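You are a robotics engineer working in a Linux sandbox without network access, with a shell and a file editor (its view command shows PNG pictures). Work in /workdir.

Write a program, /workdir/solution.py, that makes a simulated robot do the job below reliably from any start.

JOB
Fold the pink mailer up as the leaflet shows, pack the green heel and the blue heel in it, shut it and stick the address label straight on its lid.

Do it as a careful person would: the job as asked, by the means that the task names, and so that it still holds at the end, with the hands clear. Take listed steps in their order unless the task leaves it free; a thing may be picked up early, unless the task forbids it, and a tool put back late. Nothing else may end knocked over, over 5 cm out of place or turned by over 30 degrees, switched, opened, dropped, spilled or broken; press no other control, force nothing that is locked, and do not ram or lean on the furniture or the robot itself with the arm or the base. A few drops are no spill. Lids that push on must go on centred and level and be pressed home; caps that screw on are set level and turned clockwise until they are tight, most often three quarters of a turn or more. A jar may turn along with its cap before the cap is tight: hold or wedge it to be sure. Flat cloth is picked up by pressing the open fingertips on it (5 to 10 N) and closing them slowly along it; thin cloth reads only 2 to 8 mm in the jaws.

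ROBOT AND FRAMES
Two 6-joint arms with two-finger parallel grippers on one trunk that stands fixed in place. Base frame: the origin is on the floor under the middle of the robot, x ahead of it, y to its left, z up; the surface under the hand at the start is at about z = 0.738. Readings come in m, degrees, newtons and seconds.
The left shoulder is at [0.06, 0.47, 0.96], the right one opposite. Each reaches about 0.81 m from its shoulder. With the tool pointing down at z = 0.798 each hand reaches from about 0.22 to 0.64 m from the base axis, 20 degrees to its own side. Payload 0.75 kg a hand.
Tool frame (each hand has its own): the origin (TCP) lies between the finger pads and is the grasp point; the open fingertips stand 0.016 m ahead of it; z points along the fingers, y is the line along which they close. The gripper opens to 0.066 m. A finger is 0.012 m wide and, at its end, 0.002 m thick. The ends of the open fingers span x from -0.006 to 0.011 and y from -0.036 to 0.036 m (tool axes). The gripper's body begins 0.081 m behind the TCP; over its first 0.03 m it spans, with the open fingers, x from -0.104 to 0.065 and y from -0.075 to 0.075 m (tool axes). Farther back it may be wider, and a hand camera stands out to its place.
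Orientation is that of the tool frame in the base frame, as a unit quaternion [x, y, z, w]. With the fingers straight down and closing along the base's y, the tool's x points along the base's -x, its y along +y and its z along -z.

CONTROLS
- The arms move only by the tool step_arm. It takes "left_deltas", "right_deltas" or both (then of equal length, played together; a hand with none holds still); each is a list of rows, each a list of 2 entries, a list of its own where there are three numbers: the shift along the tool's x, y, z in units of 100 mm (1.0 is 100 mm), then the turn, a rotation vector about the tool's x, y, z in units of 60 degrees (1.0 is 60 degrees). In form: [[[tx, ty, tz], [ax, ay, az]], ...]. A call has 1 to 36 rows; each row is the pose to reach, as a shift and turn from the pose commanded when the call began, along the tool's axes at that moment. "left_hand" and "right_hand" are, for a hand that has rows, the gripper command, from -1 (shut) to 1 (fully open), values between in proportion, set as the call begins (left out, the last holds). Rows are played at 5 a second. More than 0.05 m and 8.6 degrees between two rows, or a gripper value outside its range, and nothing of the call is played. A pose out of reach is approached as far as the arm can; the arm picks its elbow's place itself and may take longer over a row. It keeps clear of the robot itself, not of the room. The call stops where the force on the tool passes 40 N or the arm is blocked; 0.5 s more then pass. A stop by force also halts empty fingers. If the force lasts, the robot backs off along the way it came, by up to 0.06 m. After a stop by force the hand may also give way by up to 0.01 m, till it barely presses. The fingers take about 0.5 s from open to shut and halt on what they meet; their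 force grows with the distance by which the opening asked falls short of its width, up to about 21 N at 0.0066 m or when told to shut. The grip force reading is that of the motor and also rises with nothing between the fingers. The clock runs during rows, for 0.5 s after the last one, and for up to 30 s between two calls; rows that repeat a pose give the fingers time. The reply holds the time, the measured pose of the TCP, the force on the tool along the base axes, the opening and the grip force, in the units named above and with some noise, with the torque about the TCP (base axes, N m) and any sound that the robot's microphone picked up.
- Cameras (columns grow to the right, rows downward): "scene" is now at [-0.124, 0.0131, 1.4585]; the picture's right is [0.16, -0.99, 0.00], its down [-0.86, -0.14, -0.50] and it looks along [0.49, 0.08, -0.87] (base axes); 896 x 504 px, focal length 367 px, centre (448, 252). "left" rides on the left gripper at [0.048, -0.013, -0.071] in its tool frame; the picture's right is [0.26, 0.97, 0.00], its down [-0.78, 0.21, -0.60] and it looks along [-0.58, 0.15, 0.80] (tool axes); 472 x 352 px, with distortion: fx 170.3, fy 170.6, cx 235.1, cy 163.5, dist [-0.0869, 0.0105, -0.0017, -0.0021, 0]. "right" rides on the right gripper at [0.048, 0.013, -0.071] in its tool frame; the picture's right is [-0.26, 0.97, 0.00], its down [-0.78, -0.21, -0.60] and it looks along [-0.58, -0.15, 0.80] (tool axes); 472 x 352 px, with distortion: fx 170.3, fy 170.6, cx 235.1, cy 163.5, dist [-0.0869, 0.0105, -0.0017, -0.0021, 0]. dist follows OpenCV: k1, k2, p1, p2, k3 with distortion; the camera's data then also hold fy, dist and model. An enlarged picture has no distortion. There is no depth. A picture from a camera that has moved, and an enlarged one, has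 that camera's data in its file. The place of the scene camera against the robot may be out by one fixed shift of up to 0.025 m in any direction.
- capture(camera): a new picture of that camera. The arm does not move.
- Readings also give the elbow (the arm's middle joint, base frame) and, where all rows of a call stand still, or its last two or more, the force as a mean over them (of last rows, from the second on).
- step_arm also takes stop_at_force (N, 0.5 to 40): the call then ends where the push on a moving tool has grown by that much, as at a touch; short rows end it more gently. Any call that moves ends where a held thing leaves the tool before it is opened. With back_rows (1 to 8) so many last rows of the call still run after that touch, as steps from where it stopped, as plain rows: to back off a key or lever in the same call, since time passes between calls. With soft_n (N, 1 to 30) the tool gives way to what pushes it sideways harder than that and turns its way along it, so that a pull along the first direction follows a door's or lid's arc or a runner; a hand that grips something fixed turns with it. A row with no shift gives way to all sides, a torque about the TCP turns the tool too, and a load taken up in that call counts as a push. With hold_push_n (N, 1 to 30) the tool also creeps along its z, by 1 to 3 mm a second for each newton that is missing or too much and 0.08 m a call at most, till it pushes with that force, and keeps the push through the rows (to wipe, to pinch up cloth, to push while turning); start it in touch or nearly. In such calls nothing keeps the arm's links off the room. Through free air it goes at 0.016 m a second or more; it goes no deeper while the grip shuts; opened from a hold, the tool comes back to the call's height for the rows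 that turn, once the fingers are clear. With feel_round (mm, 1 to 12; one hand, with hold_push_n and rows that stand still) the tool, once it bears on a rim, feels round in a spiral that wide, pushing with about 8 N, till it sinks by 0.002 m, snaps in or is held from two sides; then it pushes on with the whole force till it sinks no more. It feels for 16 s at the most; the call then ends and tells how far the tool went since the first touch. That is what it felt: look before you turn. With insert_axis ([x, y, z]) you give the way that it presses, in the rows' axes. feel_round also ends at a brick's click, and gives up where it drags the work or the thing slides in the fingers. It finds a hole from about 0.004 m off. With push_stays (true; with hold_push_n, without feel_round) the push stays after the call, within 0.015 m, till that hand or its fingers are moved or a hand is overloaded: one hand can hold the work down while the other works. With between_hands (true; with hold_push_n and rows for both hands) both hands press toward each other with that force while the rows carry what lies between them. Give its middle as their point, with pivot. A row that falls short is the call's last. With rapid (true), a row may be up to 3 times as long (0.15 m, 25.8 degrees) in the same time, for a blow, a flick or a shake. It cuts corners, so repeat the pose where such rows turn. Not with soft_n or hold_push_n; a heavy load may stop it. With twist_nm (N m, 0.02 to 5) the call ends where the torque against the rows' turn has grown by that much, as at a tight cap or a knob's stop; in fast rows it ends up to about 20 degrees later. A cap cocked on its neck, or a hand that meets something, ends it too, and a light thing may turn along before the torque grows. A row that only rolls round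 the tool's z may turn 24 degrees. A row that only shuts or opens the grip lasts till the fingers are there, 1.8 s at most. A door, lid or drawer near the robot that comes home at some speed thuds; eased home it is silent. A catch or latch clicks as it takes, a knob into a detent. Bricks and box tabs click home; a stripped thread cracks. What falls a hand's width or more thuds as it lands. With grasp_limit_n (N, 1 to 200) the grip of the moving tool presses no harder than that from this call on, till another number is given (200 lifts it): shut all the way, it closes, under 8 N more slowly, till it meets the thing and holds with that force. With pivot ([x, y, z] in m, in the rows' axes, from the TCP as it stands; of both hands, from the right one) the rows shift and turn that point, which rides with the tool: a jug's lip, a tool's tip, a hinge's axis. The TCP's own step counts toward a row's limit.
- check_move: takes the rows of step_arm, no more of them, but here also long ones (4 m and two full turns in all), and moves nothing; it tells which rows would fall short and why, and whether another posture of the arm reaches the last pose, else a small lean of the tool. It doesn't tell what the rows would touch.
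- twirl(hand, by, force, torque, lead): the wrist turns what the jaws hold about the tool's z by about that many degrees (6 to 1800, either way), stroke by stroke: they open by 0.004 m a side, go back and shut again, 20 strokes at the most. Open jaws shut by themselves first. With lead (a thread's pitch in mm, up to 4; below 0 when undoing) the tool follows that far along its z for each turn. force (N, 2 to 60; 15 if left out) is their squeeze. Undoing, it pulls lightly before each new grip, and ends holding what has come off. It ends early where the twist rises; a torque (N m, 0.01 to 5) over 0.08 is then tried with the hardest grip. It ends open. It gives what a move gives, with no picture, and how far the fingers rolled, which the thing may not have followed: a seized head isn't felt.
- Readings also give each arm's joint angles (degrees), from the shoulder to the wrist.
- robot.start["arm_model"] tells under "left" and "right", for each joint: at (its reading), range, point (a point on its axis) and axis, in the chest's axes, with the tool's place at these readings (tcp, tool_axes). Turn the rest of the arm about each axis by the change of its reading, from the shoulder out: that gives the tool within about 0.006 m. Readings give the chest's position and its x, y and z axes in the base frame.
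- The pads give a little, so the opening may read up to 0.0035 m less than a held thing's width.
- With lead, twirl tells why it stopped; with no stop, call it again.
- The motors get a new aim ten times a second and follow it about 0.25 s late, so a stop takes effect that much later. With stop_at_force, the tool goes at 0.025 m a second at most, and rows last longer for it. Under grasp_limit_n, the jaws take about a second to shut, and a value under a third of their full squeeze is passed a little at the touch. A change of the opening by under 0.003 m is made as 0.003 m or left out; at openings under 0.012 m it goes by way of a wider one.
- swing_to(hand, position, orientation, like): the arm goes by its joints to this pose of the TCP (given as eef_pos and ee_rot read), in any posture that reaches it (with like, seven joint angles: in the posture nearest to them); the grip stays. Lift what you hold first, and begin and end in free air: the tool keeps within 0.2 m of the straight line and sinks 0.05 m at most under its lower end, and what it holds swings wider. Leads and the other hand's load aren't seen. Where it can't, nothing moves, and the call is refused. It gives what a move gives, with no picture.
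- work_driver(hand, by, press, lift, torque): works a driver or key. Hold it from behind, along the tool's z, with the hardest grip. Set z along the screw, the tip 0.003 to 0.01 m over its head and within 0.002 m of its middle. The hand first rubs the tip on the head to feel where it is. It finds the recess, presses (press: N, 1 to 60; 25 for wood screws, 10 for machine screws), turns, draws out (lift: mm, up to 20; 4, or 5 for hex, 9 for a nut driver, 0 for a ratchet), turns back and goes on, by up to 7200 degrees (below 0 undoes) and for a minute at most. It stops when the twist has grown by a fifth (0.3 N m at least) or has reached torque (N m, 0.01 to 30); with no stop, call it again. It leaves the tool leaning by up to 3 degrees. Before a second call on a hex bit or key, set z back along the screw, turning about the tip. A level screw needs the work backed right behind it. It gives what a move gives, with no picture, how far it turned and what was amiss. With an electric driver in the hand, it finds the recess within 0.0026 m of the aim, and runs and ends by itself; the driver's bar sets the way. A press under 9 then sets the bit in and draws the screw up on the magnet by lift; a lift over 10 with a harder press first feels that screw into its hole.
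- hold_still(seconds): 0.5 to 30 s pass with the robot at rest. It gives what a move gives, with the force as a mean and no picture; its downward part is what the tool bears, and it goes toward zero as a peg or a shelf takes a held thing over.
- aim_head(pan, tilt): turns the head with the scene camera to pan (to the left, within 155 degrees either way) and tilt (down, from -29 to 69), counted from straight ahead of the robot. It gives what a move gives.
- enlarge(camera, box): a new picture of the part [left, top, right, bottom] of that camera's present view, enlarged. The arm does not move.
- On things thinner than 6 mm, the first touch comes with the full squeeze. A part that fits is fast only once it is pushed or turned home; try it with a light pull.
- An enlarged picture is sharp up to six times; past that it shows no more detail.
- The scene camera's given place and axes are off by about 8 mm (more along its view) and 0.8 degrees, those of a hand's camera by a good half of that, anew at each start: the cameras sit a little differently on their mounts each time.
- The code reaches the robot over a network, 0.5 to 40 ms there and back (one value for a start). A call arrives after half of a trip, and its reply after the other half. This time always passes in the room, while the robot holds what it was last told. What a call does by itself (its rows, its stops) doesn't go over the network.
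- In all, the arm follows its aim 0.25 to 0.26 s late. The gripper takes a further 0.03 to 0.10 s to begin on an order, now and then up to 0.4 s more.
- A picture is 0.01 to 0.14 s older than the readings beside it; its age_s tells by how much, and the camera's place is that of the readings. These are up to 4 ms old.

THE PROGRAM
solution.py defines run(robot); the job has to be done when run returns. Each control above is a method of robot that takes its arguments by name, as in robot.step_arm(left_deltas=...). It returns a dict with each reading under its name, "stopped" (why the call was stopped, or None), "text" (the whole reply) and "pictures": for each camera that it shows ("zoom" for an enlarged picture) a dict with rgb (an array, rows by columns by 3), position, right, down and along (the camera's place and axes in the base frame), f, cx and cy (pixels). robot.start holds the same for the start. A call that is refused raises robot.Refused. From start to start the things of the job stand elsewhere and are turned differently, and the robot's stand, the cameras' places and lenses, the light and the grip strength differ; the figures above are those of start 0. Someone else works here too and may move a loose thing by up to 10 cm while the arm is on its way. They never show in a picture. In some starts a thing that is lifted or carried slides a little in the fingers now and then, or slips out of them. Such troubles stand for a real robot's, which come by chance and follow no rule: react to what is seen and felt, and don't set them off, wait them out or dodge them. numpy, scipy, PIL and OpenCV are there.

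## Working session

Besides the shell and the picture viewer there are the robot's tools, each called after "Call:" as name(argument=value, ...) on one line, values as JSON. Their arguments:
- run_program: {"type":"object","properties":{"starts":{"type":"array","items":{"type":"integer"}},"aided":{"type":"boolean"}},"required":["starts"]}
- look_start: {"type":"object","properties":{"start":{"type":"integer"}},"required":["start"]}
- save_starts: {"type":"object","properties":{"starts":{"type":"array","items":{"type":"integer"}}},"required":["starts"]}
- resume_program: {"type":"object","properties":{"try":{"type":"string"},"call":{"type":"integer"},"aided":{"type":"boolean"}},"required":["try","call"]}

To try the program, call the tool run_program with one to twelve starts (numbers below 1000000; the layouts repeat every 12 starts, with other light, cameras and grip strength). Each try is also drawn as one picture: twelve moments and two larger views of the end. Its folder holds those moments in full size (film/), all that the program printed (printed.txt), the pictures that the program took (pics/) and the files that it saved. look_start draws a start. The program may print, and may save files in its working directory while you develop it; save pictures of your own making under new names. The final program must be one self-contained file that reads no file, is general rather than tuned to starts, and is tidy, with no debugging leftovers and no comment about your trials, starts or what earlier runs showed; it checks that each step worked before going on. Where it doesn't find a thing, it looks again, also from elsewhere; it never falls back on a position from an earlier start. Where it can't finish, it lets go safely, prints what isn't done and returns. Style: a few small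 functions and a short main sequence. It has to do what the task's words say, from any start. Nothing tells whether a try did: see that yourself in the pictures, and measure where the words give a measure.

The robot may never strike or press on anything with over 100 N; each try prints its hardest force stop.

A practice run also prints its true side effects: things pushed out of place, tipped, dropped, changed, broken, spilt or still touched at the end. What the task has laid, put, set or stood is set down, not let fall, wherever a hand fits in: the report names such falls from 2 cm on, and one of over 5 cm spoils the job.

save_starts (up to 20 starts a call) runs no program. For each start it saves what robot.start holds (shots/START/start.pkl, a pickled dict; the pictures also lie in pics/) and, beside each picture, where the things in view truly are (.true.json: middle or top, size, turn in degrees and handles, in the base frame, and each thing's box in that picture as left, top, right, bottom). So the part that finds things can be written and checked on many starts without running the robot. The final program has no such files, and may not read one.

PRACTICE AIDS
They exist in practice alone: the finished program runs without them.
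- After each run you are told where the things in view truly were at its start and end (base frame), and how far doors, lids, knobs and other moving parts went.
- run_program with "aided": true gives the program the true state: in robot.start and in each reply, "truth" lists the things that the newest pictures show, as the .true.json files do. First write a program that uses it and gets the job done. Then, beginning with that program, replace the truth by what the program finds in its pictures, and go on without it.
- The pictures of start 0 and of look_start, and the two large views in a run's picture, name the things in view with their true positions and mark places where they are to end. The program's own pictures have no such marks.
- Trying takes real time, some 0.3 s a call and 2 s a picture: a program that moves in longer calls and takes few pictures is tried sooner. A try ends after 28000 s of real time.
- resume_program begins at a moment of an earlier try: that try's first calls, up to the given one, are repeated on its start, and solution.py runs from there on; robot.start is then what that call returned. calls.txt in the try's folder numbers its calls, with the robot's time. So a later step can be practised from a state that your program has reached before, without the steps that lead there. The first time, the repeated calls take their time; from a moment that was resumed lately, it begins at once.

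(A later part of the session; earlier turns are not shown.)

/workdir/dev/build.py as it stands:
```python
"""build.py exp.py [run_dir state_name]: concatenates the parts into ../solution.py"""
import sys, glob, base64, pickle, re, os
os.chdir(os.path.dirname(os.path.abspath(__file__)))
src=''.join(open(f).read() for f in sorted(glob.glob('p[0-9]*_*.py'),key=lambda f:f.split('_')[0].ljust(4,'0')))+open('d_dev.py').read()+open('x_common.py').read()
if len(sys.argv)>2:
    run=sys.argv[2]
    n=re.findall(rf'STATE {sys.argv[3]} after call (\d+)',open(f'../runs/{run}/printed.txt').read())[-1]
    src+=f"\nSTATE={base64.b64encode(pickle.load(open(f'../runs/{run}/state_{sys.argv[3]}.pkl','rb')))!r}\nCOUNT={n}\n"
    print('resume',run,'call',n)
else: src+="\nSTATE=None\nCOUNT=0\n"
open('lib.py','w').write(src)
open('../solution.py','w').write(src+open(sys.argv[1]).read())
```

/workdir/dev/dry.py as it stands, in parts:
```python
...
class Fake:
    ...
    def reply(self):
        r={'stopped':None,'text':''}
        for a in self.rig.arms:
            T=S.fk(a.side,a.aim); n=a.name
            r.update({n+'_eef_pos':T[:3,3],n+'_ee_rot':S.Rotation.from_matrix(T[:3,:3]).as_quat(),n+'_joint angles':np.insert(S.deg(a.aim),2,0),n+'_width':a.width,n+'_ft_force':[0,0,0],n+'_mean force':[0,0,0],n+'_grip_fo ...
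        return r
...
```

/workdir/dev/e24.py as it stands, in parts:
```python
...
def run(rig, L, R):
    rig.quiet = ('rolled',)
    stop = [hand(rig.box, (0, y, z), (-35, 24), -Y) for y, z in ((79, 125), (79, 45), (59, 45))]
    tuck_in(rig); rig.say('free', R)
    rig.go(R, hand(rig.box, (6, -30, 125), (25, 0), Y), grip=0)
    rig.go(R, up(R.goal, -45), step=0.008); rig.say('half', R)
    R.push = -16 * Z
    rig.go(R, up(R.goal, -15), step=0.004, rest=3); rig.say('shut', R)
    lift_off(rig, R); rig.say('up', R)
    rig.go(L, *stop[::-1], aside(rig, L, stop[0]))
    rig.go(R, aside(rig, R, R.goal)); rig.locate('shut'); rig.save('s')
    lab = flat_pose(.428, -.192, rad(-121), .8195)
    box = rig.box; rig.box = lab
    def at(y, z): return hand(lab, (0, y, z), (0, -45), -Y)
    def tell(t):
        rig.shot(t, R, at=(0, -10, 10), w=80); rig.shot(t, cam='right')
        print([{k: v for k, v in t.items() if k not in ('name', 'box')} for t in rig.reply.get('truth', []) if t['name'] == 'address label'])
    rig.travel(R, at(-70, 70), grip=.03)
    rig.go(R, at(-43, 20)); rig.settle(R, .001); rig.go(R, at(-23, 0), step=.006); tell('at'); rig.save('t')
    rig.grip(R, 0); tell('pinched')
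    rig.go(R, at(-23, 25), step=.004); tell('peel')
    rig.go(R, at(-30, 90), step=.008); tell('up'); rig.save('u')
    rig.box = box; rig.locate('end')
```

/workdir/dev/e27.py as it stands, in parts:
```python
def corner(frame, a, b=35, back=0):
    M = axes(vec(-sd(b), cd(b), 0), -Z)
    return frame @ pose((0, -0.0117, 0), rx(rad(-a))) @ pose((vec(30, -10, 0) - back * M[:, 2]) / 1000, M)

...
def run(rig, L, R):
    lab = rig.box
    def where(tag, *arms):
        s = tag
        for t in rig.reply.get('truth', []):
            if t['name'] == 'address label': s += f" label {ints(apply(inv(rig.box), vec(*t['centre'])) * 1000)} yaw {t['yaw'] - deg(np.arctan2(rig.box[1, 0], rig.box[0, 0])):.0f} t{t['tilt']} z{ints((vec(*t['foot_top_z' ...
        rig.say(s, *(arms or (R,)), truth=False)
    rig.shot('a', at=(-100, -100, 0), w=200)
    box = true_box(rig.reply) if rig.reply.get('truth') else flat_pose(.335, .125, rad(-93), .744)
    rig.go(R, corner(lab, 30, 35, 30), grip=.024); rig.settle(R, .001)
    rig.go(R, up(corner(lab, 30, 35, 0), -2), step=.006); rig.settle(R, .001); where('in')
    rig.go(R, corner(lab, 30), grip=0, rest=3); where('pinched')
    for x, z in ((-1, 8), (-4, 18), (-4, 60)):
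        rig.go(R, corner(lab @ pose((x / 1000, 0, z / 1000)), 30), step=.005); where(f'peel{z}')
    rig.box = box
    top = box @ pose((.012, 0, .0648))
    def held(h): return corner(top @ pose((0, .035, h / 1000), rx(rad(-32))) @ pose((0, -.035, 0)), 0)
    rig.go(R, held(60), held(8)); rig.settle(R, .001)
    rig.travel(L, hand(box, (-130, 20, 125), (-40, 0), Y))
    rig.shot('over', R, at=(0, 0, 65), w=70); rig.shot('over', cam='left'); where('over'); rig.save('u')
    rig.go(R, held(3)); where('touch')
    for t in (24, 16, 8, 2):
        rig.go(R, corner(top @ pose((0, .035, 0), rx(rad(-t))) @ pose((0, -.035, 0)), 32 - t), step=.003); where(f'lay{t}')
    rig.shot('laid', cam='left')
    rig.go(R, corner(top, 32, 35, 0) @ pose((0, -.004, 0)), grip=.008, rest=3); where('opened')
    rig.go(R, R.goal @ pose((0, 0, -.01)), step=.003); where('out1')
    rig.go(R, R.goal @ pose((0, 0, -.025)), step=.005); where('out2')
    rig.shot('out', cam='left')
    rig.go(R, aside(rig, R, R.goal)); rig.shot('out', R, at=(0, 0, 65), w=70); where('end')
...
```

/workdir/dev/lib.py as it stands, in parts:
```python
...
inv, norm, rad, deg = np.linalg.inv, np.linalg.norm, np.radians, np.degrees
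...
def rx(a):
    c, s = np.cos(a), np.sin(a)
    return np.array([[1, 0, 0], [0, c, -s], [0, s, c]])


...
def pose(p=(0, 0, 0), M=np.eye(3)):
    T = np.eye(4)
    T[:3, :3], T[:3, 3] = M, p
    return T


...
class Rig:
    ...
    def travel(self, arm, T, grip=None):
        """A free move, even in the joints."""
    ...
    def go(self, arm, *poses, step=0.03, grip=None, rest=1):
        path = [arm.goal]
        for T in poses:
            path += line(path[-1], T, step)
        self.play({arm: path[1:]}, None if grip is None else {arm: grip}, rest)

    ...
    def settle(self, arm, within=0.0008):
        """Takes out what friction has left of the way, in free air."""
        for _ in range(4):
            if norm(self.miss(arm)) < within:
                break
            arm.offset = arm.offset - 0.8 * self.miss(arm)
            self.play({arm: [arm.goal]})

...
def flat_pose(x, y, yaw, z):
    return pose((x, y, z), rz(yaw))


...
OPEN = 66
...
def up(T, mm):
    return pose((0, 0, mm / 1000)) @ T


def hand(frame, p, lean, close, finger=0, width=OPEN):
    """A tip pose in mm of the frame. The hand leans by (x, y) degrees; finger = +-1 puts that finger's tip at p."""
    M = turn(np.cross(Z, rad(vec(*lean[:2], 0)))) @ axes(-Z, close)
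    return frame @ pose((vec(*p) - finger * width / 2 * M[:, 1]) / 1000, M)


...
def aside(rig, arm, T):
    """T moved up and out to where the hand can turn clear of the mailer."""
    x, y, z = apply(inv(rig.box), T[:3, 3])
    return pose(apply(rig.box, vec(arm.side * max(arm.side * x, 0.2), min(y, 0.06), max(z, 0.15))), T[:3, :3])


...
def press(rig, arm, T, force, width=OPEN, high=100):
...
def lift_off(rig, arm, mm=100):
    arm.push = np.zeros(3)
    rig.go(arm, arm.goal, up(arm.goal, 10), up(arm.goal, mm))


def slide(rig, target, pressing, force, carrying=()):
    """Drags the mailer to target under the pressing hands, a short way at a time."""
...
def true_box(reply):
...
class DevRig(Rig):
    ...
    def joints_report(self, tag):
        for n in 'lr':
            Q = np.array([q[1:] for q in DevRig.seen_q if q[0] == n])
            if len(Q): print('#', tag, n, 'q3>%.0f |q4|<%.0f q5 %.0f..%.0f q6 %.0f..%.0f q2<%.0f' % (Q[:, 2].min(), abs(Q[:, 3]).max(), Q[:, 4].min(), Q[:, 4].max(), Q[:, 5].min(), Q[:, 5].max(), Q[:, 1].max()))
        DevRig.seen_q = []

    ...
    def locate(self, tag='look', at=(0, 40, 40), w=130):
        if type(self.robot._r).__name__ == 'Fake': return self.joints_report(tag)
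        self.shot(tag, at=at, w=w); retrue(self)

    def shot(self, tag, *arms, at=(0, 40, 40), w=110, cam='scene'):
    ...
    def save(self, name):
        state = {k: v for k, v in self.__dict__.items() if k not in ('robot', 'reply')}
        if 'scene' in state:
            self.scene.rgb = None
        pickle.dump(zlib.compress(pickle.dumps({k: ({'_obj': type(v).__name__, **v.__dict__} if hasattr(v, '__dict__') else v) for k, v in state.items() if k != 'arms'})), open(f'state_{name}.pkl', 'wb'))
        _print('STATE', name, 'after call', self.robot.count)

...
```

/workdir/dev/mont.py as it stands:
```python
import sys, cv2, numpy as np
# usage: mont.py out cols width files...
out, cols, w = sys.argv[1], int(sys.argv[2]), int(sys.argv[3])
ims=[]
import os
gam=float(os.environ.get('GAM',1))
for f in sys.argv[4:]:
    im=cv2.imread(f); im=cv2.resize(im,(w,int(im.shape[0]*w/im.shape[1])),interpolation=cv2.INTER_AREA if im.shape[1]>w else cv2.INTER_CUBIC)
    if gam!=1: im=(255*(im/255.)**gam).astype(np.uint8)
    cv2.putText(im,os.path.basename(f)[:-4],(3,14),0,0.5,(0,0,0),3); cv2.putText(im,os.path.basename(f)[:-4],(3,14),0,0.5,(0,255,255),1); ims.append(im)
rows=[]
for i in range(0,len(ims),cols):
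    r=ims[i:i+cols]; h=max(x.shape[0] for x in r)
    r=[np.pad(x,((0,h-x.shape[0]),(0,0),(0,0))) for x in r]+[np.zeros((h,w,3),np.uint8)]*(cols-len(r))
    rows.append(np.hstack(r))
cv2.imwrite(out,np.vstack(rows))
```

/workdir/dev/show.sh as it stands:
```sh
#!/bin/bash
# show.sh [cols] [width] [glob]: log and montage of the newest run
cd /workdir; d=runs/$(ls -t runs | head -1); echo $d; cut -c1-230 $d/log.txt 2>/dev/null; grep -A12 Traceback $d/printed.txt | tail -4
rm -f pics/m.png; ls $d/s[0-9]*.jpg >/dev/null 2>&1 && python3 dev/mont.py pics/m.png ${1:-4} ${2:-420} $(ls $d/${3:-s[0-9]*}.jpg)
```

```bash
cd /workdir && dev/show.sh 3 560
```

```text
runs/073_start3
a | L92 T88 lt87
in label (0,0,-1) yaw 0 t0 z(-1,0) | r (29,-21,3) m(-1,0,0) F(2,-1,3) w23.9 g0.0
pinched label (-1,1,5) yaw 0 t0 z(-1,11) | r (30,-20,5) m(0,1,0) F(-8,3,-2) w0.0 g32.0
peel8 label (1,1,8) yaw 1 t12 z(-1,18) | r (30,-20,12) m(1,0,-1) F(-1,-2,-4) w0.0 g32.3
peel18 label (-4,0,14) yaw 1 t24 z(-1,29) | r (26,-19,23) m(0,1,0) F(1,-1,-4) w0.0 g31.7
peel60 label (-2,-5,49) yaw 4 t38 z(25,74) | r (27,-19,65) m(1,1,0) F(0,-1,-3) w0.0 g31.6
  File "solution.py", line 1132, in run
    top = box @ pose((.012, 0, .0648))
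          ~~~~^~~~~~~~~~~~~~~~~~~~~~~~
ValueError: matmul: Input operand 0 does not have enough dimensions (has 0, gufunc core with signature (n?,k),(k,m?)->(n?,m?) requires 1)
```

View /workdir/pics/m.png

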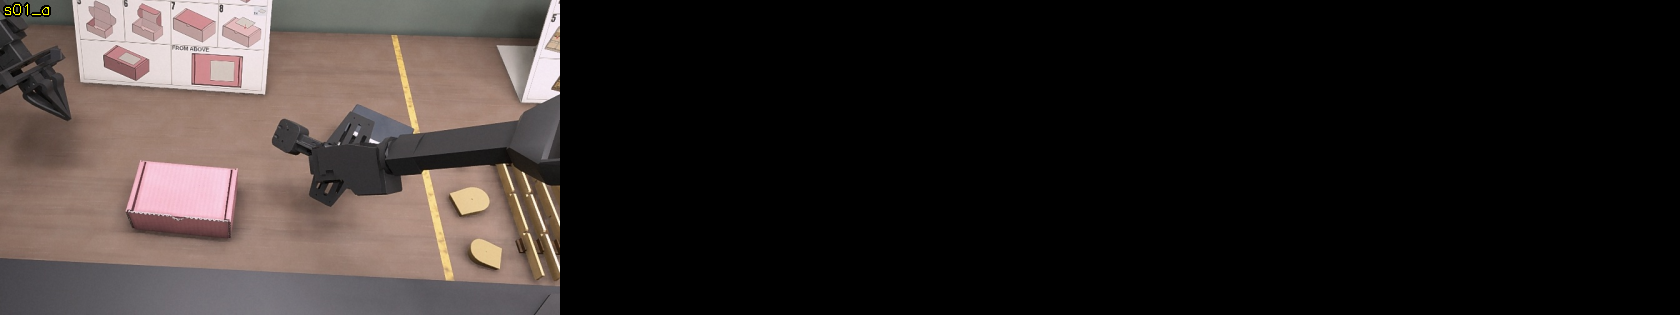

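```bash
cd /workdir/dev && python3 - <<'E'
s=open('e27.py').read()
s=s.replace("true_box(rig.reply) if rig.reply.get('truth') else flat_pose(.335, .125, rad(-93), .744)","flat_pose(.3355, .1255, rad(-93.5), .744)")
s=s.replace("rig.go(R, held(60), held(8))","rig.go(R, held(60), held(22))").replace("rig.go(R, held(3)); where('touch')","rig.go(R, held(12), step=.003); where('touch12'); rig.go(R, held(3), step=.003); where('touch3'); rig.shot('touch', cam='left')")
open('e27.py','w').write(s)
E
python3 build.py e27.py 067_start3 t && python3 dry.py
```

```text
resume 067_start3 call 430
# j l q3>94 |q4|<54 q5 53..89 q6 -116..75 q2<26
# j r q3>94 |q4|<120 q5 36..57 q6 44..96 q2<44
STATE u after call 442
STATE v after call 456
dry ok, s 39.0
```

Call:
resume_program(try="067_start3", call=430, aided=true)

```text
start 3: the program ran to its end; ended at 807 s after 26 calls; force stops 0; side effects: sp label is still touched; picture: runs/074_start3/film.png
truly, at the start (base frame, m): pink mailer middle [0.337, 0.037, 0.745], turned -104.0 degrees; green heel middle [0.36, 0.385, 0.753], turned -7.0 degrees; pink mailer inside top [0.341, 0.036, 0.747], turned -104.0 degrees; blue heel middle [0.531, 0.244, 0.753], turned 15.0 degrees; address label middle [0.428, -0.192, 0.819], turned -121.0 degrees; pink mailer right outer wall middle [0.308, -0.078, 0.745], turned to -0.0 degrees (shut 90.0, open 0.0); pink mailer right back ear middle [0.391, -0.089, 0.745], turned to 0.0 degrees (shut 90.0, open 0.0); pink mailer right wall top middle [0.3, -0.111, 0.745], turned to 0.0 degrees (shut 90.0, open 0.0); pink mailer back wall middle [0.419, 0.016, 0.745], turned to -0.0 degrees (shut 90.0, open 0.0); pink mailer right inner wall middle [0.292, -0.143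, 0.745], turned to 0.0 degrees (shut 90.0, open 0.0); pink mailer right front ear middle [0.23, -0.048, 0.745], turned to -0.0 degrees (shut 90.0, open 0.0); pink mailer right lid wing middle [0.476, -0.101, 0.745], turned to 0.0 degrees (shut 90.0, open 0.0); pink mailer front wall middle [0.256, 0.058, 0.745], turned to 0.0 degrees (shut 90.0, open 0.0); pink mailer lid middle [0.5, -0.004, 0.745], turned to -0.0 degrees (shut 90.0, open 0.0); label feeder middle [0.469, -0.217, 0.781], turned -121.0 degrees; pink mailer left back ear middle [0.445, 0.122, 0.745], turned to 0.0 degrees (shut 90.0, open 0.0)
truly, at the end (base frame, m): pink mailer middle [0.336, 0.125, 0.745], turned -93.0 degrees; address label middle [0.336, 0.114, 0.823], turned -92.0 degrees; pink mailer right wall top middle [0.331, 0.04, 0.806], turned to 88.3 degrees (shut 90.0, open 0.0); pink mailer lid middle [0.336, 0.125, 0.804], turned to 91.4 degrees (shut 90.0, open 0.0); pink mailer right lid wing middle [0.332, 0.048, 0.782], turned to 89.0 degrees (shut 90.0, open 0.0); pink mailer right front ear middle [0.3, 0.042, 0.775], turned to 89.5 degrees (shut 90.0, open 0.0); pink mailer right inner wall middle [0.331, 0.044, 0.777], turned to 91.1 degrees (shut 90.0, open 0.0); pink mailer tuck flap middle [0.284, 0.128, 0.775], turned to 88.1 degrees (shut 90.0, open 0.0); pink mailer front wall middle [0.281, 0.129, 0.775], turned to 89.3 degrees (shut 90.0, open 0.0); pink mailer right outer wall middle [0.33, 0.037, 0.776], turned to 89.5 degrees (shut 90.0, open 0.0); pink mailer left wall top middle [0.34, 0.211, 0.807], turned to 87.1 degrees (shut 90.0, open 0.0); pink mailer back wall middle [0.389, 0.122, 0.776], turned to 91.1 degrees (shut 90.0, open 0.0); pink mailer left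 outer wall middle [0.341, 0.214, 0.776], turned to 89.5 degrees (shut 90.0, open 0.0); pink mailer left lid wing middle [0.341, 0.203, 0.782], turned to 89.0 degrees (shut 90.0, open 0.0); pink mailer left inner wall middle [0.34, 0.207, 0.777], turned to 92.3 degrees (shut 90.0, open 0.0); label feeder middle [0.468, -0.217, 0.781], turned -120.0 degrees
truly, parts that move: pink mailer right outer wall turns from 90 (shut) to 0 (open) degrees: -0 at the start, -0 to 89.5 on the way, 89.5 at the end; pink mailer right back ear turns from 90 (shut) to 0 (open) degrees: 0 at the start, 0 to 0 on the way, 0 at the end; pink mailer right wall top turns from 90 (shut) to 0 (open) degrees: 0 at the start, 0 to 88.3 on the way, 88.3 at the end; pink mailer back wall turns from 90 (shut) to 0 (open) degrees: -0 at the start, -0 to 91.1 on the way, 91.1 at the end; pink mailer right inner wall turns from 90 (shut) to 0 (open) degrees: 0 at the start, 0 to 91.1 on the way, 91.1 at the end; pink mailer right front ear turns from 90 (shut) to 0 (open) degrees: -0 at the start, -0 to 89.5 on the way, 89.5 at the end; pink mailer right lid wing turns from 90 (shut) to 0 (open) degrees: 0 at the start, 0 to 89 on the way, 89 at the end; pink mailer front wall turns from 90 (shut) to 0 (open) degrees: 0 at the start, 0 to 89.3 on the way, 89.3 at the end
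STATE u after call 450
```

```bash
cd /workdir && dev/show.sh 3 520 's0[2-9]*'
```

```text
runs/074_start3
a | L92 T88 lt87
in label (0,0,-1) yaw 0 t0 z(-1,0) | r (30,-20,3) m(0,0,0) F(3,-1,2) w23.9 g0.1
pinched label (-1,1,5) yaw 0 t0 z(-1,11) | r (29,-19,5) m(-1,1,0) F(-7,2,0) w0.0 g31.8
peel8 label (1,1,8) yaw 1 t10 z(-1,16) | r (30,-19,10) m(1,1,-3) F(-2,-1,-4) w0.0 g31.6
peel18 label (-4,0,14) yaw 1 t24 z(-1,29) | r (26,-19,23) m(0,2,0) F(1,1,-4) w0.0 g31.9
peel60 label (-1,-6,48) yaw 4 t38 z(24,73) | r (27,-19,64) m(1,1,-1) F(1,0,-4) w0.0 g31.6
over | r (41,-13,119) m(-1,0,2) F(2,0,-3) w0.0 g31.8 | L92 lt87 | off 0.1 0.1 -0.0
over | L92 lt87
over label (12,0,104) yaw 4 t39 z(80,129) | r (41,-13,119) m(-1,0,2) F(2,0,-3) w0.0 g31.8
touch12 label (12,0,94) yaw 4 t40 z(69,119) | r (40,-14,109) m(-2,-1,2) F(5,-1,2) w0.0 g31.5
touch3 label (12,0,86) yaw 4 t39 z(63,110) | r (39,-14,101) m(-3,-1,3) F(4,-1,2) w0.0 g31.8
touch | L92 lt87
lay24 label (12,0,81) yaw 2 t30 z(63,100) | r (40,-17,92) m(-2,0,3) F(4,0,3) w0.0 g31.7
   ! right hand out of reach, approached as far as the arm can: row 3 (row 3: the arm would meet the robot's body; short by 0.003 m and 0.0 degrees)
FAILED a pose was out of reach
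failed | l (-130,21,124) m(0,1,-1) F(1,6,-2) w0.0 g25.3 | r (40,-17,88) m(-2,1,5) F(5,0,2) w0.0 g32.0 | L91 T88 lt87
```

View /workdir/pics/m.png

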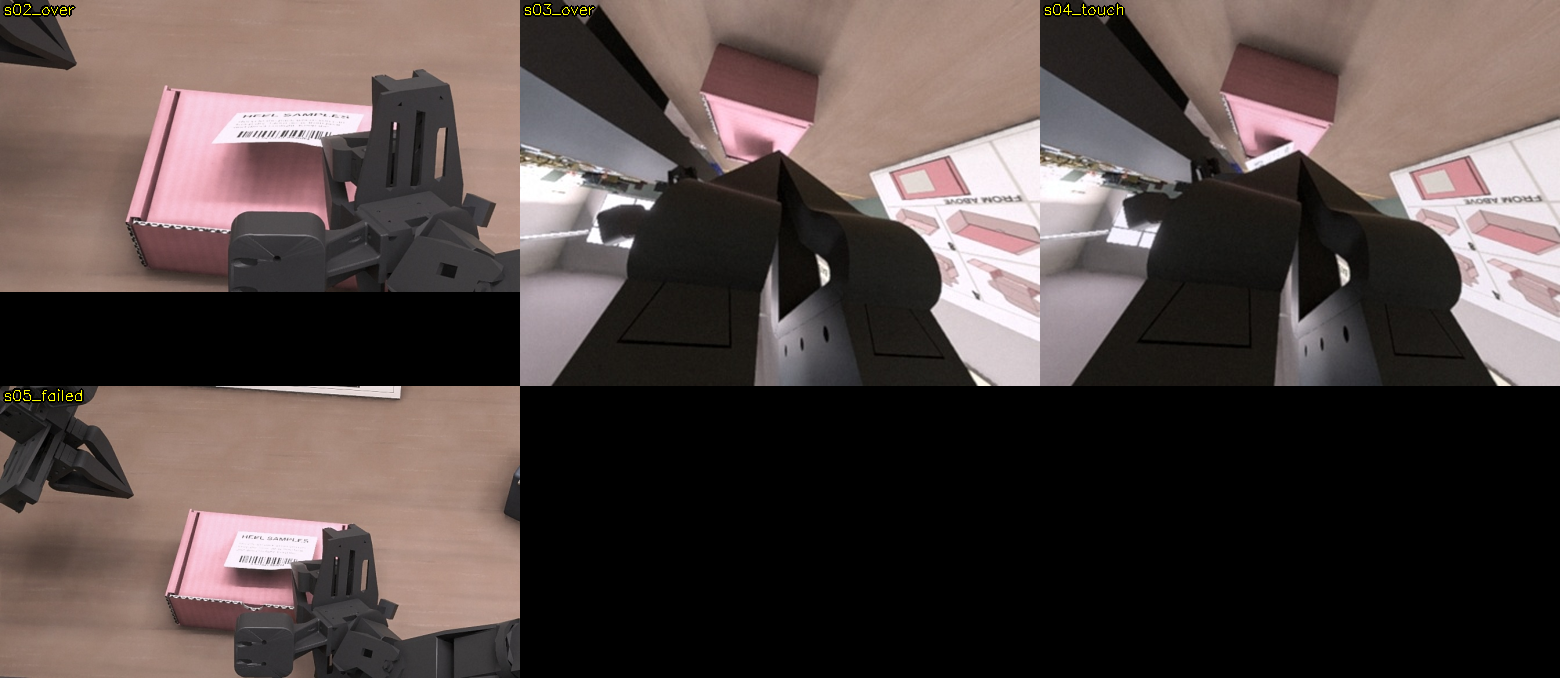

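```bash
cd /workdir/dev
python3 - <<'E'
s=open('e27.py').read()
s=s.replace("lab = rig.box\n","lab = flat_pose(.428, -.192, rad(-121), .8195)\n")
a=s.index("    rig.shot('a'"); b=s.index("    rig.go(R, corner(lab, 30, 35, 30)")
s=s[:a]+"""    press(rig, R, hand(rig.box, (10, 0, 66), (25, 0), Y), 12, OPEN, 60)
    slide(rig, flat_pose(.40, .09, rad(-90), rig.box[2, 3]), [R], 12)
    lift_off(rig, R, 60)
    rig.travel(R, up(corner(lab, 30, 35, 30), 60), grip=.024)
    rig.locate('slid', w=60); box = rig.box; rig.box = lab
"""+s[b:]
s=s.replace("rig.shot('over', cam='left'); ","").replace("; rig.shot('touch', cam='left')","").replace("hand(box, (-130, 20, 125), (-40, 0), Y)","hand(box, (-75, 0, 135), (-55, 0), Y), grip=.066")
open('e27.py','w').write(s)
E
python3 build.py e27.py 067_start3 s && python3 dry.py
```

```text
resume 067_start3 call 425
# slid r q3>49 |q4|<74 q5 -53..60 q6 -100..153 q2<53
# j l q3>94 |q4|<77 q5 54..89 q6 -124..75 q2<27
# j r q3>100 |q4|<71 q5 -58..-27 q6 -116..-84 q2<42
STATE u after call 460
STATE v after call 473
dry ok, s 81.8
```

Call:
resume_program(try="067_start3", call=425, aided=true)

```text
start 3: the program ran to its end; ended at 828 s after 41 calls; force stops 0; side effects: sp label is still touched; picture: runs/075_start3/film.png
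truly, at the start (base frame, m): pink mailer middle [0.337, 0.037, 0.745], turned -104.0 degrees; green heel middle [0.36, 0.385, 0.753], turned -7.0 degrees; pink mailer inside top [0.341, 0.036, 0.747], turned -104.0 degrees; blue heel middle [0.531, 0.244, 0.753], turned 15.0 degrees; address label middle [0.428, -0.192, 0.819], turned -121.0 degrees; pink mailer right outer wall middle [0.308, -0.078, 0.745], turned to -0.0 degrees (shut 90.0, open 0.0); pink mailer right back ear middle [0.391, -0.089, 0.745], turned to 0.0 degrees (shut 90.0, open 0.0); pink mailer right wall top middle [0.3, -0.111, 0.745], turned to 0.0 degrees (shut 90.0, open 0.0); pink mailer back wall middle [0.419, 0.016, 0.745], turned to -0.0 degrees (shut 90.0, open 0.0); pink mailer right inner wall middle [0.292, -0.143, 0.745], turned to 0.0 degrees (shut 90.0, open 0.0); pink mailer right front ear middle [0.23, -0.048, 0.745], turned to -0.0 degrees (shut 90.0, open 0.0); pink mailer right lid wing middle [0.476, -0.101, 0.745], turned to 0.0 degrees (shut 90.0, open 0.0); pink mailer front wall middle [0.256, 0.058, 0.745], turned to 0.0 degrees (shut 90.0, open 0.0); pink mailer lid middle [0.5, -0.004, 0.745], turned to -0.0 degrees (shut 90.0, open 0.0); label feeder middle [0.469, -0.217, 0.781], turned -121.0 degrees; pink mailer left back ear middle [0.445, 0.122, 0.745], turned to 0.0 degrees (shut 90.0, open 0.0)
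truly, at the end (base frame, m): pink mailer middle [0.403, 0.086, 0.745], turned -87.0 degrees; pink mailer inside top [0.407, 0.086, 0.747], turned -87.0 degrees; address label middle [0.372, -0.089, 0.864], turned -74.0 degrees; pink mailer left wall top middle [0.399, 0.171, 0.807], turned to 87.1 degrees (shut 90.0, open 0.0); pink mailer left lid wing middle [0.4, 0.163, 0.782], turned to 89.0 degrees (shut 90.0, open 0.0); pink mailer left inner wall middle [0.399, 0.167, 0.777], turned to 92.3 degrees (shut 90.0, open 0.0); pink mailer left outer wall middle [0.399, 0.174, 0.776], turned to 89.5 degrees (shut 90.0, open 0.0); pink mailer left front ear middle [0.368, 0.169, 0.775], turned to 89.5 degrees (shut 90.0, open 0.0); pink mailer lid middle [0.403, 0.086, 0.804], turned to 91.4 degrees (shut 90.0, open 0.0); pink mailer tuck flap middle [0.351, 0.083, 0.775], turned to 88.1 degrees (shut 90.0, open 0.0); pink mailer front wall middle [0.348, 0.083, 0.775], turned to 89.4 degrees (shut 90.0, open 0.0); pink mailer back wall middle [0.456, 0.088, 0.776], turned to 91.0 degrees (shut 90.0, open 0.0); pink mailer right wall top middle [0.406, 0.001, 0.806], turned to 88.3 degrees (shut 90.0, open 0.0); pink mailer right front ear middle [0.376, -0.001, 0.775], turned to 89.5 degrees (shut 90.0, open 0.0); pink mailer right outer wall middle [0.407, -0.003, 0.776], turned to 89.5 degrees (shut 90.0, open 0.0); pink mailer right lid wing middle [0.407, 0.008, 0.782], turned to 89.0 degrees (shut 90.0, open 0.0)
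truly, parts that move: pink mailer right outer wall turns from 90 (shut) to 0 (open) degrees: -0 at the start, -0 to 89.5 on the way, 89.5 at the end; pink mailer right back ear turns from 90 (shut) to 0 (open) degrees: 0 at the start, 0 to 0 on the way, 0 at the end; pink mailer right wall top turns from 90 (shut) to 0 (open) degrees: 0 at the start, 0 to 88.3 on the way, 88.3 at the end; pink mailer back wall turns from 90 (shut) to 0 (open) degrees: -0 at the start, -0 to 91.2 on the way, 91 at the end; pink mailer right inner wall turns from 90 (shut) to 0 (open) degrees: 0 at the start, 0 to 91.1 on the way, 91.1 at the end; pink mailer right front ear turns from 90 (shut) to 0 (open) degrees: -0 at the start, -0 to 89.5 on the way, 89.5 at the end; pink mailer right lid wing turns from 90 (shut) to 0 (open) degrees: 0 at the start, 0 to 89 on the way, 89 at the end; pink mailer front wall turns from 90 (shut) to 0 (open) degrees: 0 at the start, 0 to 89.9 on the way, 89.4 at the end
STATE u after call 453
STATE v after call 466
```

```bash
cd /workdir && dev/show.sh 2 620 's0[2-9]*'
```

```text
runs/075_start3
leg | r (24,31,65) m(3,9,-1) F(7,-6,5) w65.5 g0.1 | L92 T88 lt87 | off 12.5 31.3 -0.7
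leg | r (33,47,65) m(2,3,-1) F(4,-8,10) w65.3 g0.0 | L92 T88 lt87 | off 22.0 46.5 1.9
leg | r (44,71,65) m(3,4,-1) F(5,-7,11) w65.3 g0.0 | L92 T88 lt87 | off 35.4 69.0 5.9
slid | L92 lt87 | off 4.0 3.0 2.7
in label (0,0,-1) yaw 0 t0 z(-1,0) | r (32,-19,2) m(2,1,-1) F(-1,0,2) w24.4 g0.1
pinched label (-1,1,5) yaw 0 t0 z(-1,11) | r (32,-18,4) m(2,2,-1) F(-4,1,-5) w0.0 g29.3
peel8 label (0,1,5) yaw 1 t0 z(-1,12) | r (32,-19,5) m(3,2,-8) F(-8,3,-13) w0.0 g29.6
peel18 label (-5,1,14) yaw 1 t22 z(-1,28) | r (27,-18,21) m(1,2,-2) F(1,0,-4) w0.0 g29.4
peel60 label (-1,-4,47) yaw 4 t38 z(23,72) | r (29,-18,62) m(3,2,-3) F(0,1,-4) w0.0 g29.8
over | r (43,-13,116) m(1,0,-1) F(-6,2,-2) w0.0 g30.1 | L92 T88 lt87 | off 0.2 -0.0 -0.0
over label (11,0,102) yaw 4 t40 z(77,127) | r (43,-13,116) m(1,0,-1) F(-6,2,-2) w0.0 g30.1
touch12 label (12,1,92) yaw 4 t39 z(67,116) | r (44,-12,106) m(2,1,-1) F(4,-2,2) w0.0 g29.5
touch3 label (10,3,86) yaw 4 t37 z(64,109) | r (42,-12,99) m(0,1,1) F(4,-3,3) w0.0 g29.4
lay24 label (11,1,81) yaw 2 t26 z(64,97) | r (43,-16,89) m(1,0,0) F(-1,0,2) w0.0 g29.9
lay16 label (11,-1,77) yaw 1 t17 z(64,90) | r (43,-18,82) m(1,0,-1) F(0,0,3) w0.0 g29.7
lay8 label (12,-1,74) yaw 1 t11 z(64,85) | r (43,-19,76) m(1,0,0) F(0,0,2) w0.0 g29.8
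lay2 label (10,0,73) yaw 1 t8 z(64,81) | r (42,-19,73) m(0,1,2) F(4,-2,2) w0.0 g28.9
laid | L92 T88 lt87 | off 0.2 -0.0 -0.0
opened label (8,-2,71) yaw 6 t3 z(63,80) | r (42,-17,73) m(0,1,0) F(0,-1,-3) w8.0 g0.1
out1 label (16,-9,73) yaw 6 t7 z(63,83) | r (49,-24,76) m(1,1,-2) F(-4,2,-4) w8.0 g0.1
out2 label (31,-26,78) yaw 4 t20 z(63,93) | r (63,-42,87) m(1,0,-2) F(-5,2,-4) w8.0 g0.0
out | L91 T88 lt87 | off 0.2 -0.0 -0.0
out | r (200,-42,150) m(0,0,0) F(-4,3,-4) w8.0 g0.0 | L91 T88 lt87 | off 0.2 -0.0 -0.0
end label (173,-39,121) yaw 13 t62 z(81,161) | r (200,-42,150) m(0,0,0) F(-4,3,-4) w8.0 g0.0
# j l q3>94 |q4|<100 q5 -48..86 q6 56..79 q2<27
# j r q3>49 |q4|<74 q5 -58..60 q6 -110..153 q2<53
```

View /workdir/pics/m.png

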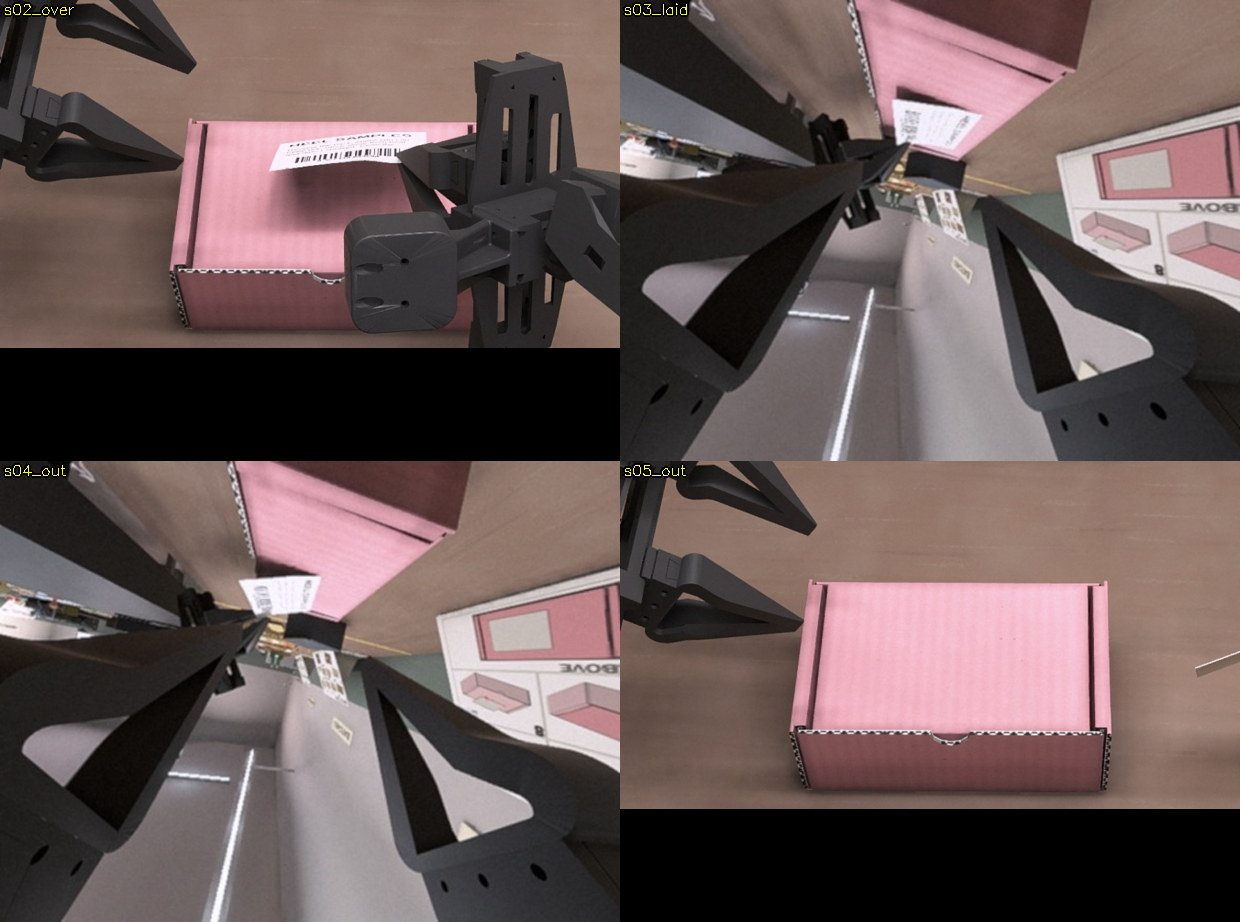

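```bash
cd /workdir/dev
python3 - <<'E'
s=open('e27.py').read()
a=s.index("    press(rig, R, hand(rig.box, (10")
s=s[:a]+"""    box = rig.box
    top = box @ pose((.012, 0, .0648))
    rig.shot('a', at=(0, 0, 65), w=70)
    rig.go(R, *[corner(top @ pose((0, .035, 0), rx(rad(-t))) @ pose((0, -.035, 0)), 32 - t) for t in (32, 16, 2)], step=.005); rig.settle(R); where('laid')
    def dab(arm, x, y, w, stay=False):
        T = hand(top, (x, y, 2), (35 * arm.side, 0), Y)
        rig.go(arm, up(T, 25), up(T, 8), grip=w / 1000, step=.012)
        arm.push = -8 * Z
        rig.go(arm, T, step=.003, rest=3); where(f'dab{x},{y}', L, R)
        if not stay:
            arm.push = np.zeros(3); rig.go(arm, up(T, 15))
    dab(L, -8, 12, 24); dab(L, -28, 0, 46); dab(L, -28, 0, 0); dab(L, 0, 12, 24, True)
    rig.shot('laid', at=(0, 0, 65), w=70); rig.save('v')
    rig.go(R, corner(top, 32, 35, 0) @ pose((0, -.004, 0)), grip=.008, rest=3); where('opened')
    for d in (5, 5, 10, 15):
        rig.go(R, R.goal @ pose((0, 0, -d / 1000)), step=.003); where('out')
    rig.shot('out', at=(0, 0, 65), w=70)
    lift_off(rig, L, 30); rig.go(L, aside(rig, L, L.goal))
    rig.go(R, aside(rig, R, R.goal)); rig.shot('out', R, at=(0, 0, 65), w=70); where('end')
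    rig.joints_report('j')
    rig.save('w')
"""
open('e28.py','w').write(s)
E
python3 build.py e28.py 075_start3 u && python3 dry.py
```

```text
resume 075_start3 call 453
# j l q3>95 |q4|<136 q5 -53..-34 q6 59..100 q2<33
# j r q3>101 |q4|<48 q5 -36..-28 q6 -101..-79 q2<41
STATE v after call 467
STATE w after call 477
dry ok, s 34.8
```

Call:
resume_program(try="075_start3", call=453, aided=true)

```text
start 3: the program ran to its end; ended at 850 s after 28 calls; force stops 0; side effects: none; picture: runs/076_start3/film.png
truly, at the start (base frame, m): pink mailer middle [0.337, 0.037, 0.745], turned -104.0 degrees; green heel middle [0.36, 0.385, 0.753], turned -7.0 degrees; pink mailer inside top [0.341, 0.036, 0.747], turned -104.0 degrees; blue heel middle [0.531, 0.244, 0.753], turned 15.0 degrees; address label middle [0.428, -0.192, 0.819], turned -121.0 degrees; pink mailer right outer wall middle [0.308, -0.078, 0.745], turned to -0.0 degrees (shut 90.0, open 0.0); pink mailer right back ear middle [0.391, -0.089, 0.745], turned to 0.0 degrees (shut 90.0, open 0.0); pink mailer right wall top middle [0.3, -0.111, 0.745], turned to 0.0 degrees (shut 90.0, open 0.0); pink mailer back wall middle [0.419, 0.016, 0.745], turned to -0.0 degrees (shut 90.0, open 0.0); pink mailer right inner wall middle [0.292, -0.143, 0.745], turned to 0.0 degrees (shut 90.0, open 0.0); pink mailer right front ear middle [0.23, -0.048, 0.745], turned to -0.0 degrees (shut 90.0, open 0.0); pink mailer right lid wing middle [0.476, -0.101, 0.745], turned to 0.0 degrees (shut 90.0, open 0.0); pink mailer front wall middle [0.256, 0.058, 0.745], turned to 0.0 degrees (shut 90.0, open 0.0); pink mailer lid middle [0.5, -0.004, 0.745], turned to -0.0 degrees (shut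 90.0, open 0.0); label feeder middle [0.469, -0.217, 0.781], turned -121.0 degrees; pink mailer left back ear middle [0.445, 0.122, 0.745], turned to 0.0 degrees (shut 90.0, open 0.0)
truly, at the end (base frame, m): pink mailer middle [0.404, 0.084, 0.745], turned -89.0 degrees; pink mailer inside top [0.408, 0.084, 0.747], turned -89.0 degrees; address label middle [0.403, 0.071, 0.806], turned -88.0 degrees; pink mailer right wall top middle [0.406, -0.001, 0.806], turned to 88.3 degrees (shut 90.0, open 0.0); pink mailer left wall top middle [0.401, 0.169, 0.807], turned to 87.1 degrees (shut 90.0, open 0.0); pink mailer right front ear middle [0.375, -0.002, 0.775], turned to 89.5 degrees (shut 90.0, open 0.0); pink mailer right outer wall middle [0.406, -0.005, 0.776], turned to 89.5 degrees (shut 90.0, open 0.0); pink mailer left outer wall middle [0.401, 0.172, 0.776], turned to 89.5 degrees (shut 90.0, open 0.0); pink mailer right lid wing middle [0.407, 0.007, 0.782], turned to 89.0 degrees (shut 90.0, open 0.0); pink mailer right inner wall middle [0.406, 0.002, 0.777], turned to 91.1 degrees (shut 90.0, open 0.0); pink mailer left lid wing middle [0.403, 0.161, 0.782], turned to 89.0 degrees (shut 90.0, open 0.0); pink mailer left inner wall middle [0.402, 0.165, 0.777], turned to 92.3 degrees (shut 90.0, open 0.0); pink mailer left front ear middle [0.371, 0.168, 0.775], turned to 89.5 degrees (shut 90.0, open 0.0); label feeder middle [0.469, -0.217, 0.781], turned -120.0 degrees; pink mailer lid middle [0.404, 0.084, 0.804], turned to 91.5 degrees (shut 90.0, open 0.0); pink mailer front wall middle [0.349, 0.082, 0.775], turned to 89.4 degrees (shut 90.0, open 0.0)
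truly, parts that move: pink mailer right outer wall turns from 90 (shut) to 0 (open) degrees: -0 at the start, -0 to 89.5 on the way, 89.5 at the end; pink mailer right back ear turns from 90 (shut) to 0 (open) degrees: 0 at the start, 0 to 0 on the way, 0 at the end; pink mailer right wall top turns from 90 (shut) to 0 (open) degrees: 0 at the start, 0 to 88.3 on the way, 88.3 at the end; pink mailer back wall turns from 90 (shut) to 0 (open) degrees: -0 at the start, -0 to 91.1 on the way, 91 at the end; pink mailer right inner wall turns from 90 (shut) to 0 (open) degrees: 0 at the start, 0 to 91.1 on the way, 91.1 at the end; pink mailer right front ear turns from 90 (shut) to 0 (open) degrees: -0 at the start, -0 to 89.5 on the way, 89.5 at the end; pink mailer right lid wing turns from 90 (shut) to 0 (open) degrees: 0 at the start, 0 to 89 on the way, 89 at the end; pink mailer front wall turns from 90 (shut) to 0 (open) degrees: 0 at the start, 0 to 89.4 on the way, 89.4 at the end
STATE v after call 471
STATE w after call 481
```

```bash
cd /workdir && dev/show.sh 3 520 's0[2-9]*'
```

```text
runs/076_start3
a | L92 T88 lt87 | off 0.2 -0.0 -0.0
laid label (12,-2,72) yaw 0 t7 z(64,80) | r (44,-20,72) m(2,0,0) F(-1,0,0) w0.0 g29.9
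dab-8,12 label (13,-1,71) yaw 0 t8 z(63,80) | l (2,11,67) m(-2,-1,0) F(-4,-3,11) w23.9 g0.0 | r (44,-20,72) m(2,1,0) F(-1,0,-1) w0.0 g29.5
dab-28,0 label (13,-1,71) yaw 0 t8 z(63,80) | l (-18,0,67) m(-2,0,0) F(-2,-1,10) w46.0 g0.2 | r (45,-19,71) m(3,1,0) F(-1,0,0) w0.0 g29.8
dab-28,0 label (13,0,70) yaw 0 t11 z(61,80) | l (-19,1,66) m(-3,1,-1) F(-2,-1,10) w0.0 g25.1 | r (45,-19,71) m(3,2,0) F(0,0,-1) w0.0 g29.6
dab0,12 label (14,0,70) yaw 0 t10 z(61,80) | l (10,12,67) m(-2,0,0) F(-3,1,12) w23.7 g0.0 | r (46,-18,71) m(4,2,-1) F(0,1,-1) w0.0 g29.6
laid | L92 T88 lt87 | off 1.9 1.1 -0.3
opened label (14,-1,72) yaw -1 t3 z(61,83) | r (42,-17,74) m(0,1,0) F(1,-2,-4) w8.0 g0.1
out label (14,-1,70) yaw -1 t3 z(61,79) | r (47,-21,74) m(2,1,-2) F(-5,3,-4) w8.0 g0.0
out label (14,-1,70) yaw -1 t3 z(61,78) | r (50,-25,76) m(2,0,-2) F(-5,4,-3) w8.0 g0.1
out label (14,-1,69) yaw -1 t3 z(61,78) | r (56,-31,80) m(2,1,-2) F(-5,3,-4) w8.0 g0.0
out label (15,-1,64) yaw -1 t3 z(61,67) | r (65,-42,87) m(3,0,-2) F(-4,3,-3) w8.0 g0.0
out | L92 T88 lt87 | off 2.2 0.7 -1.1
out | r (201,-42,150) m(1,0,0) F(-5,2,-4) w8.0 g0.2 | L92 lt87 | off 2.2 0.6 -1.1
end label (15,-1,63) yaw -1 t3 z(61,66) | r (201,-42,150) m(1,0,0) F(-5,2,-4) w8.0 g0.2
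# j l q3>95 |q4|<136 q5 -53..-34 q6 59..100 q2<33
# j r q3>101 |q4|<48 q5 -36..-28 q6 -101..-79 q2<41
```

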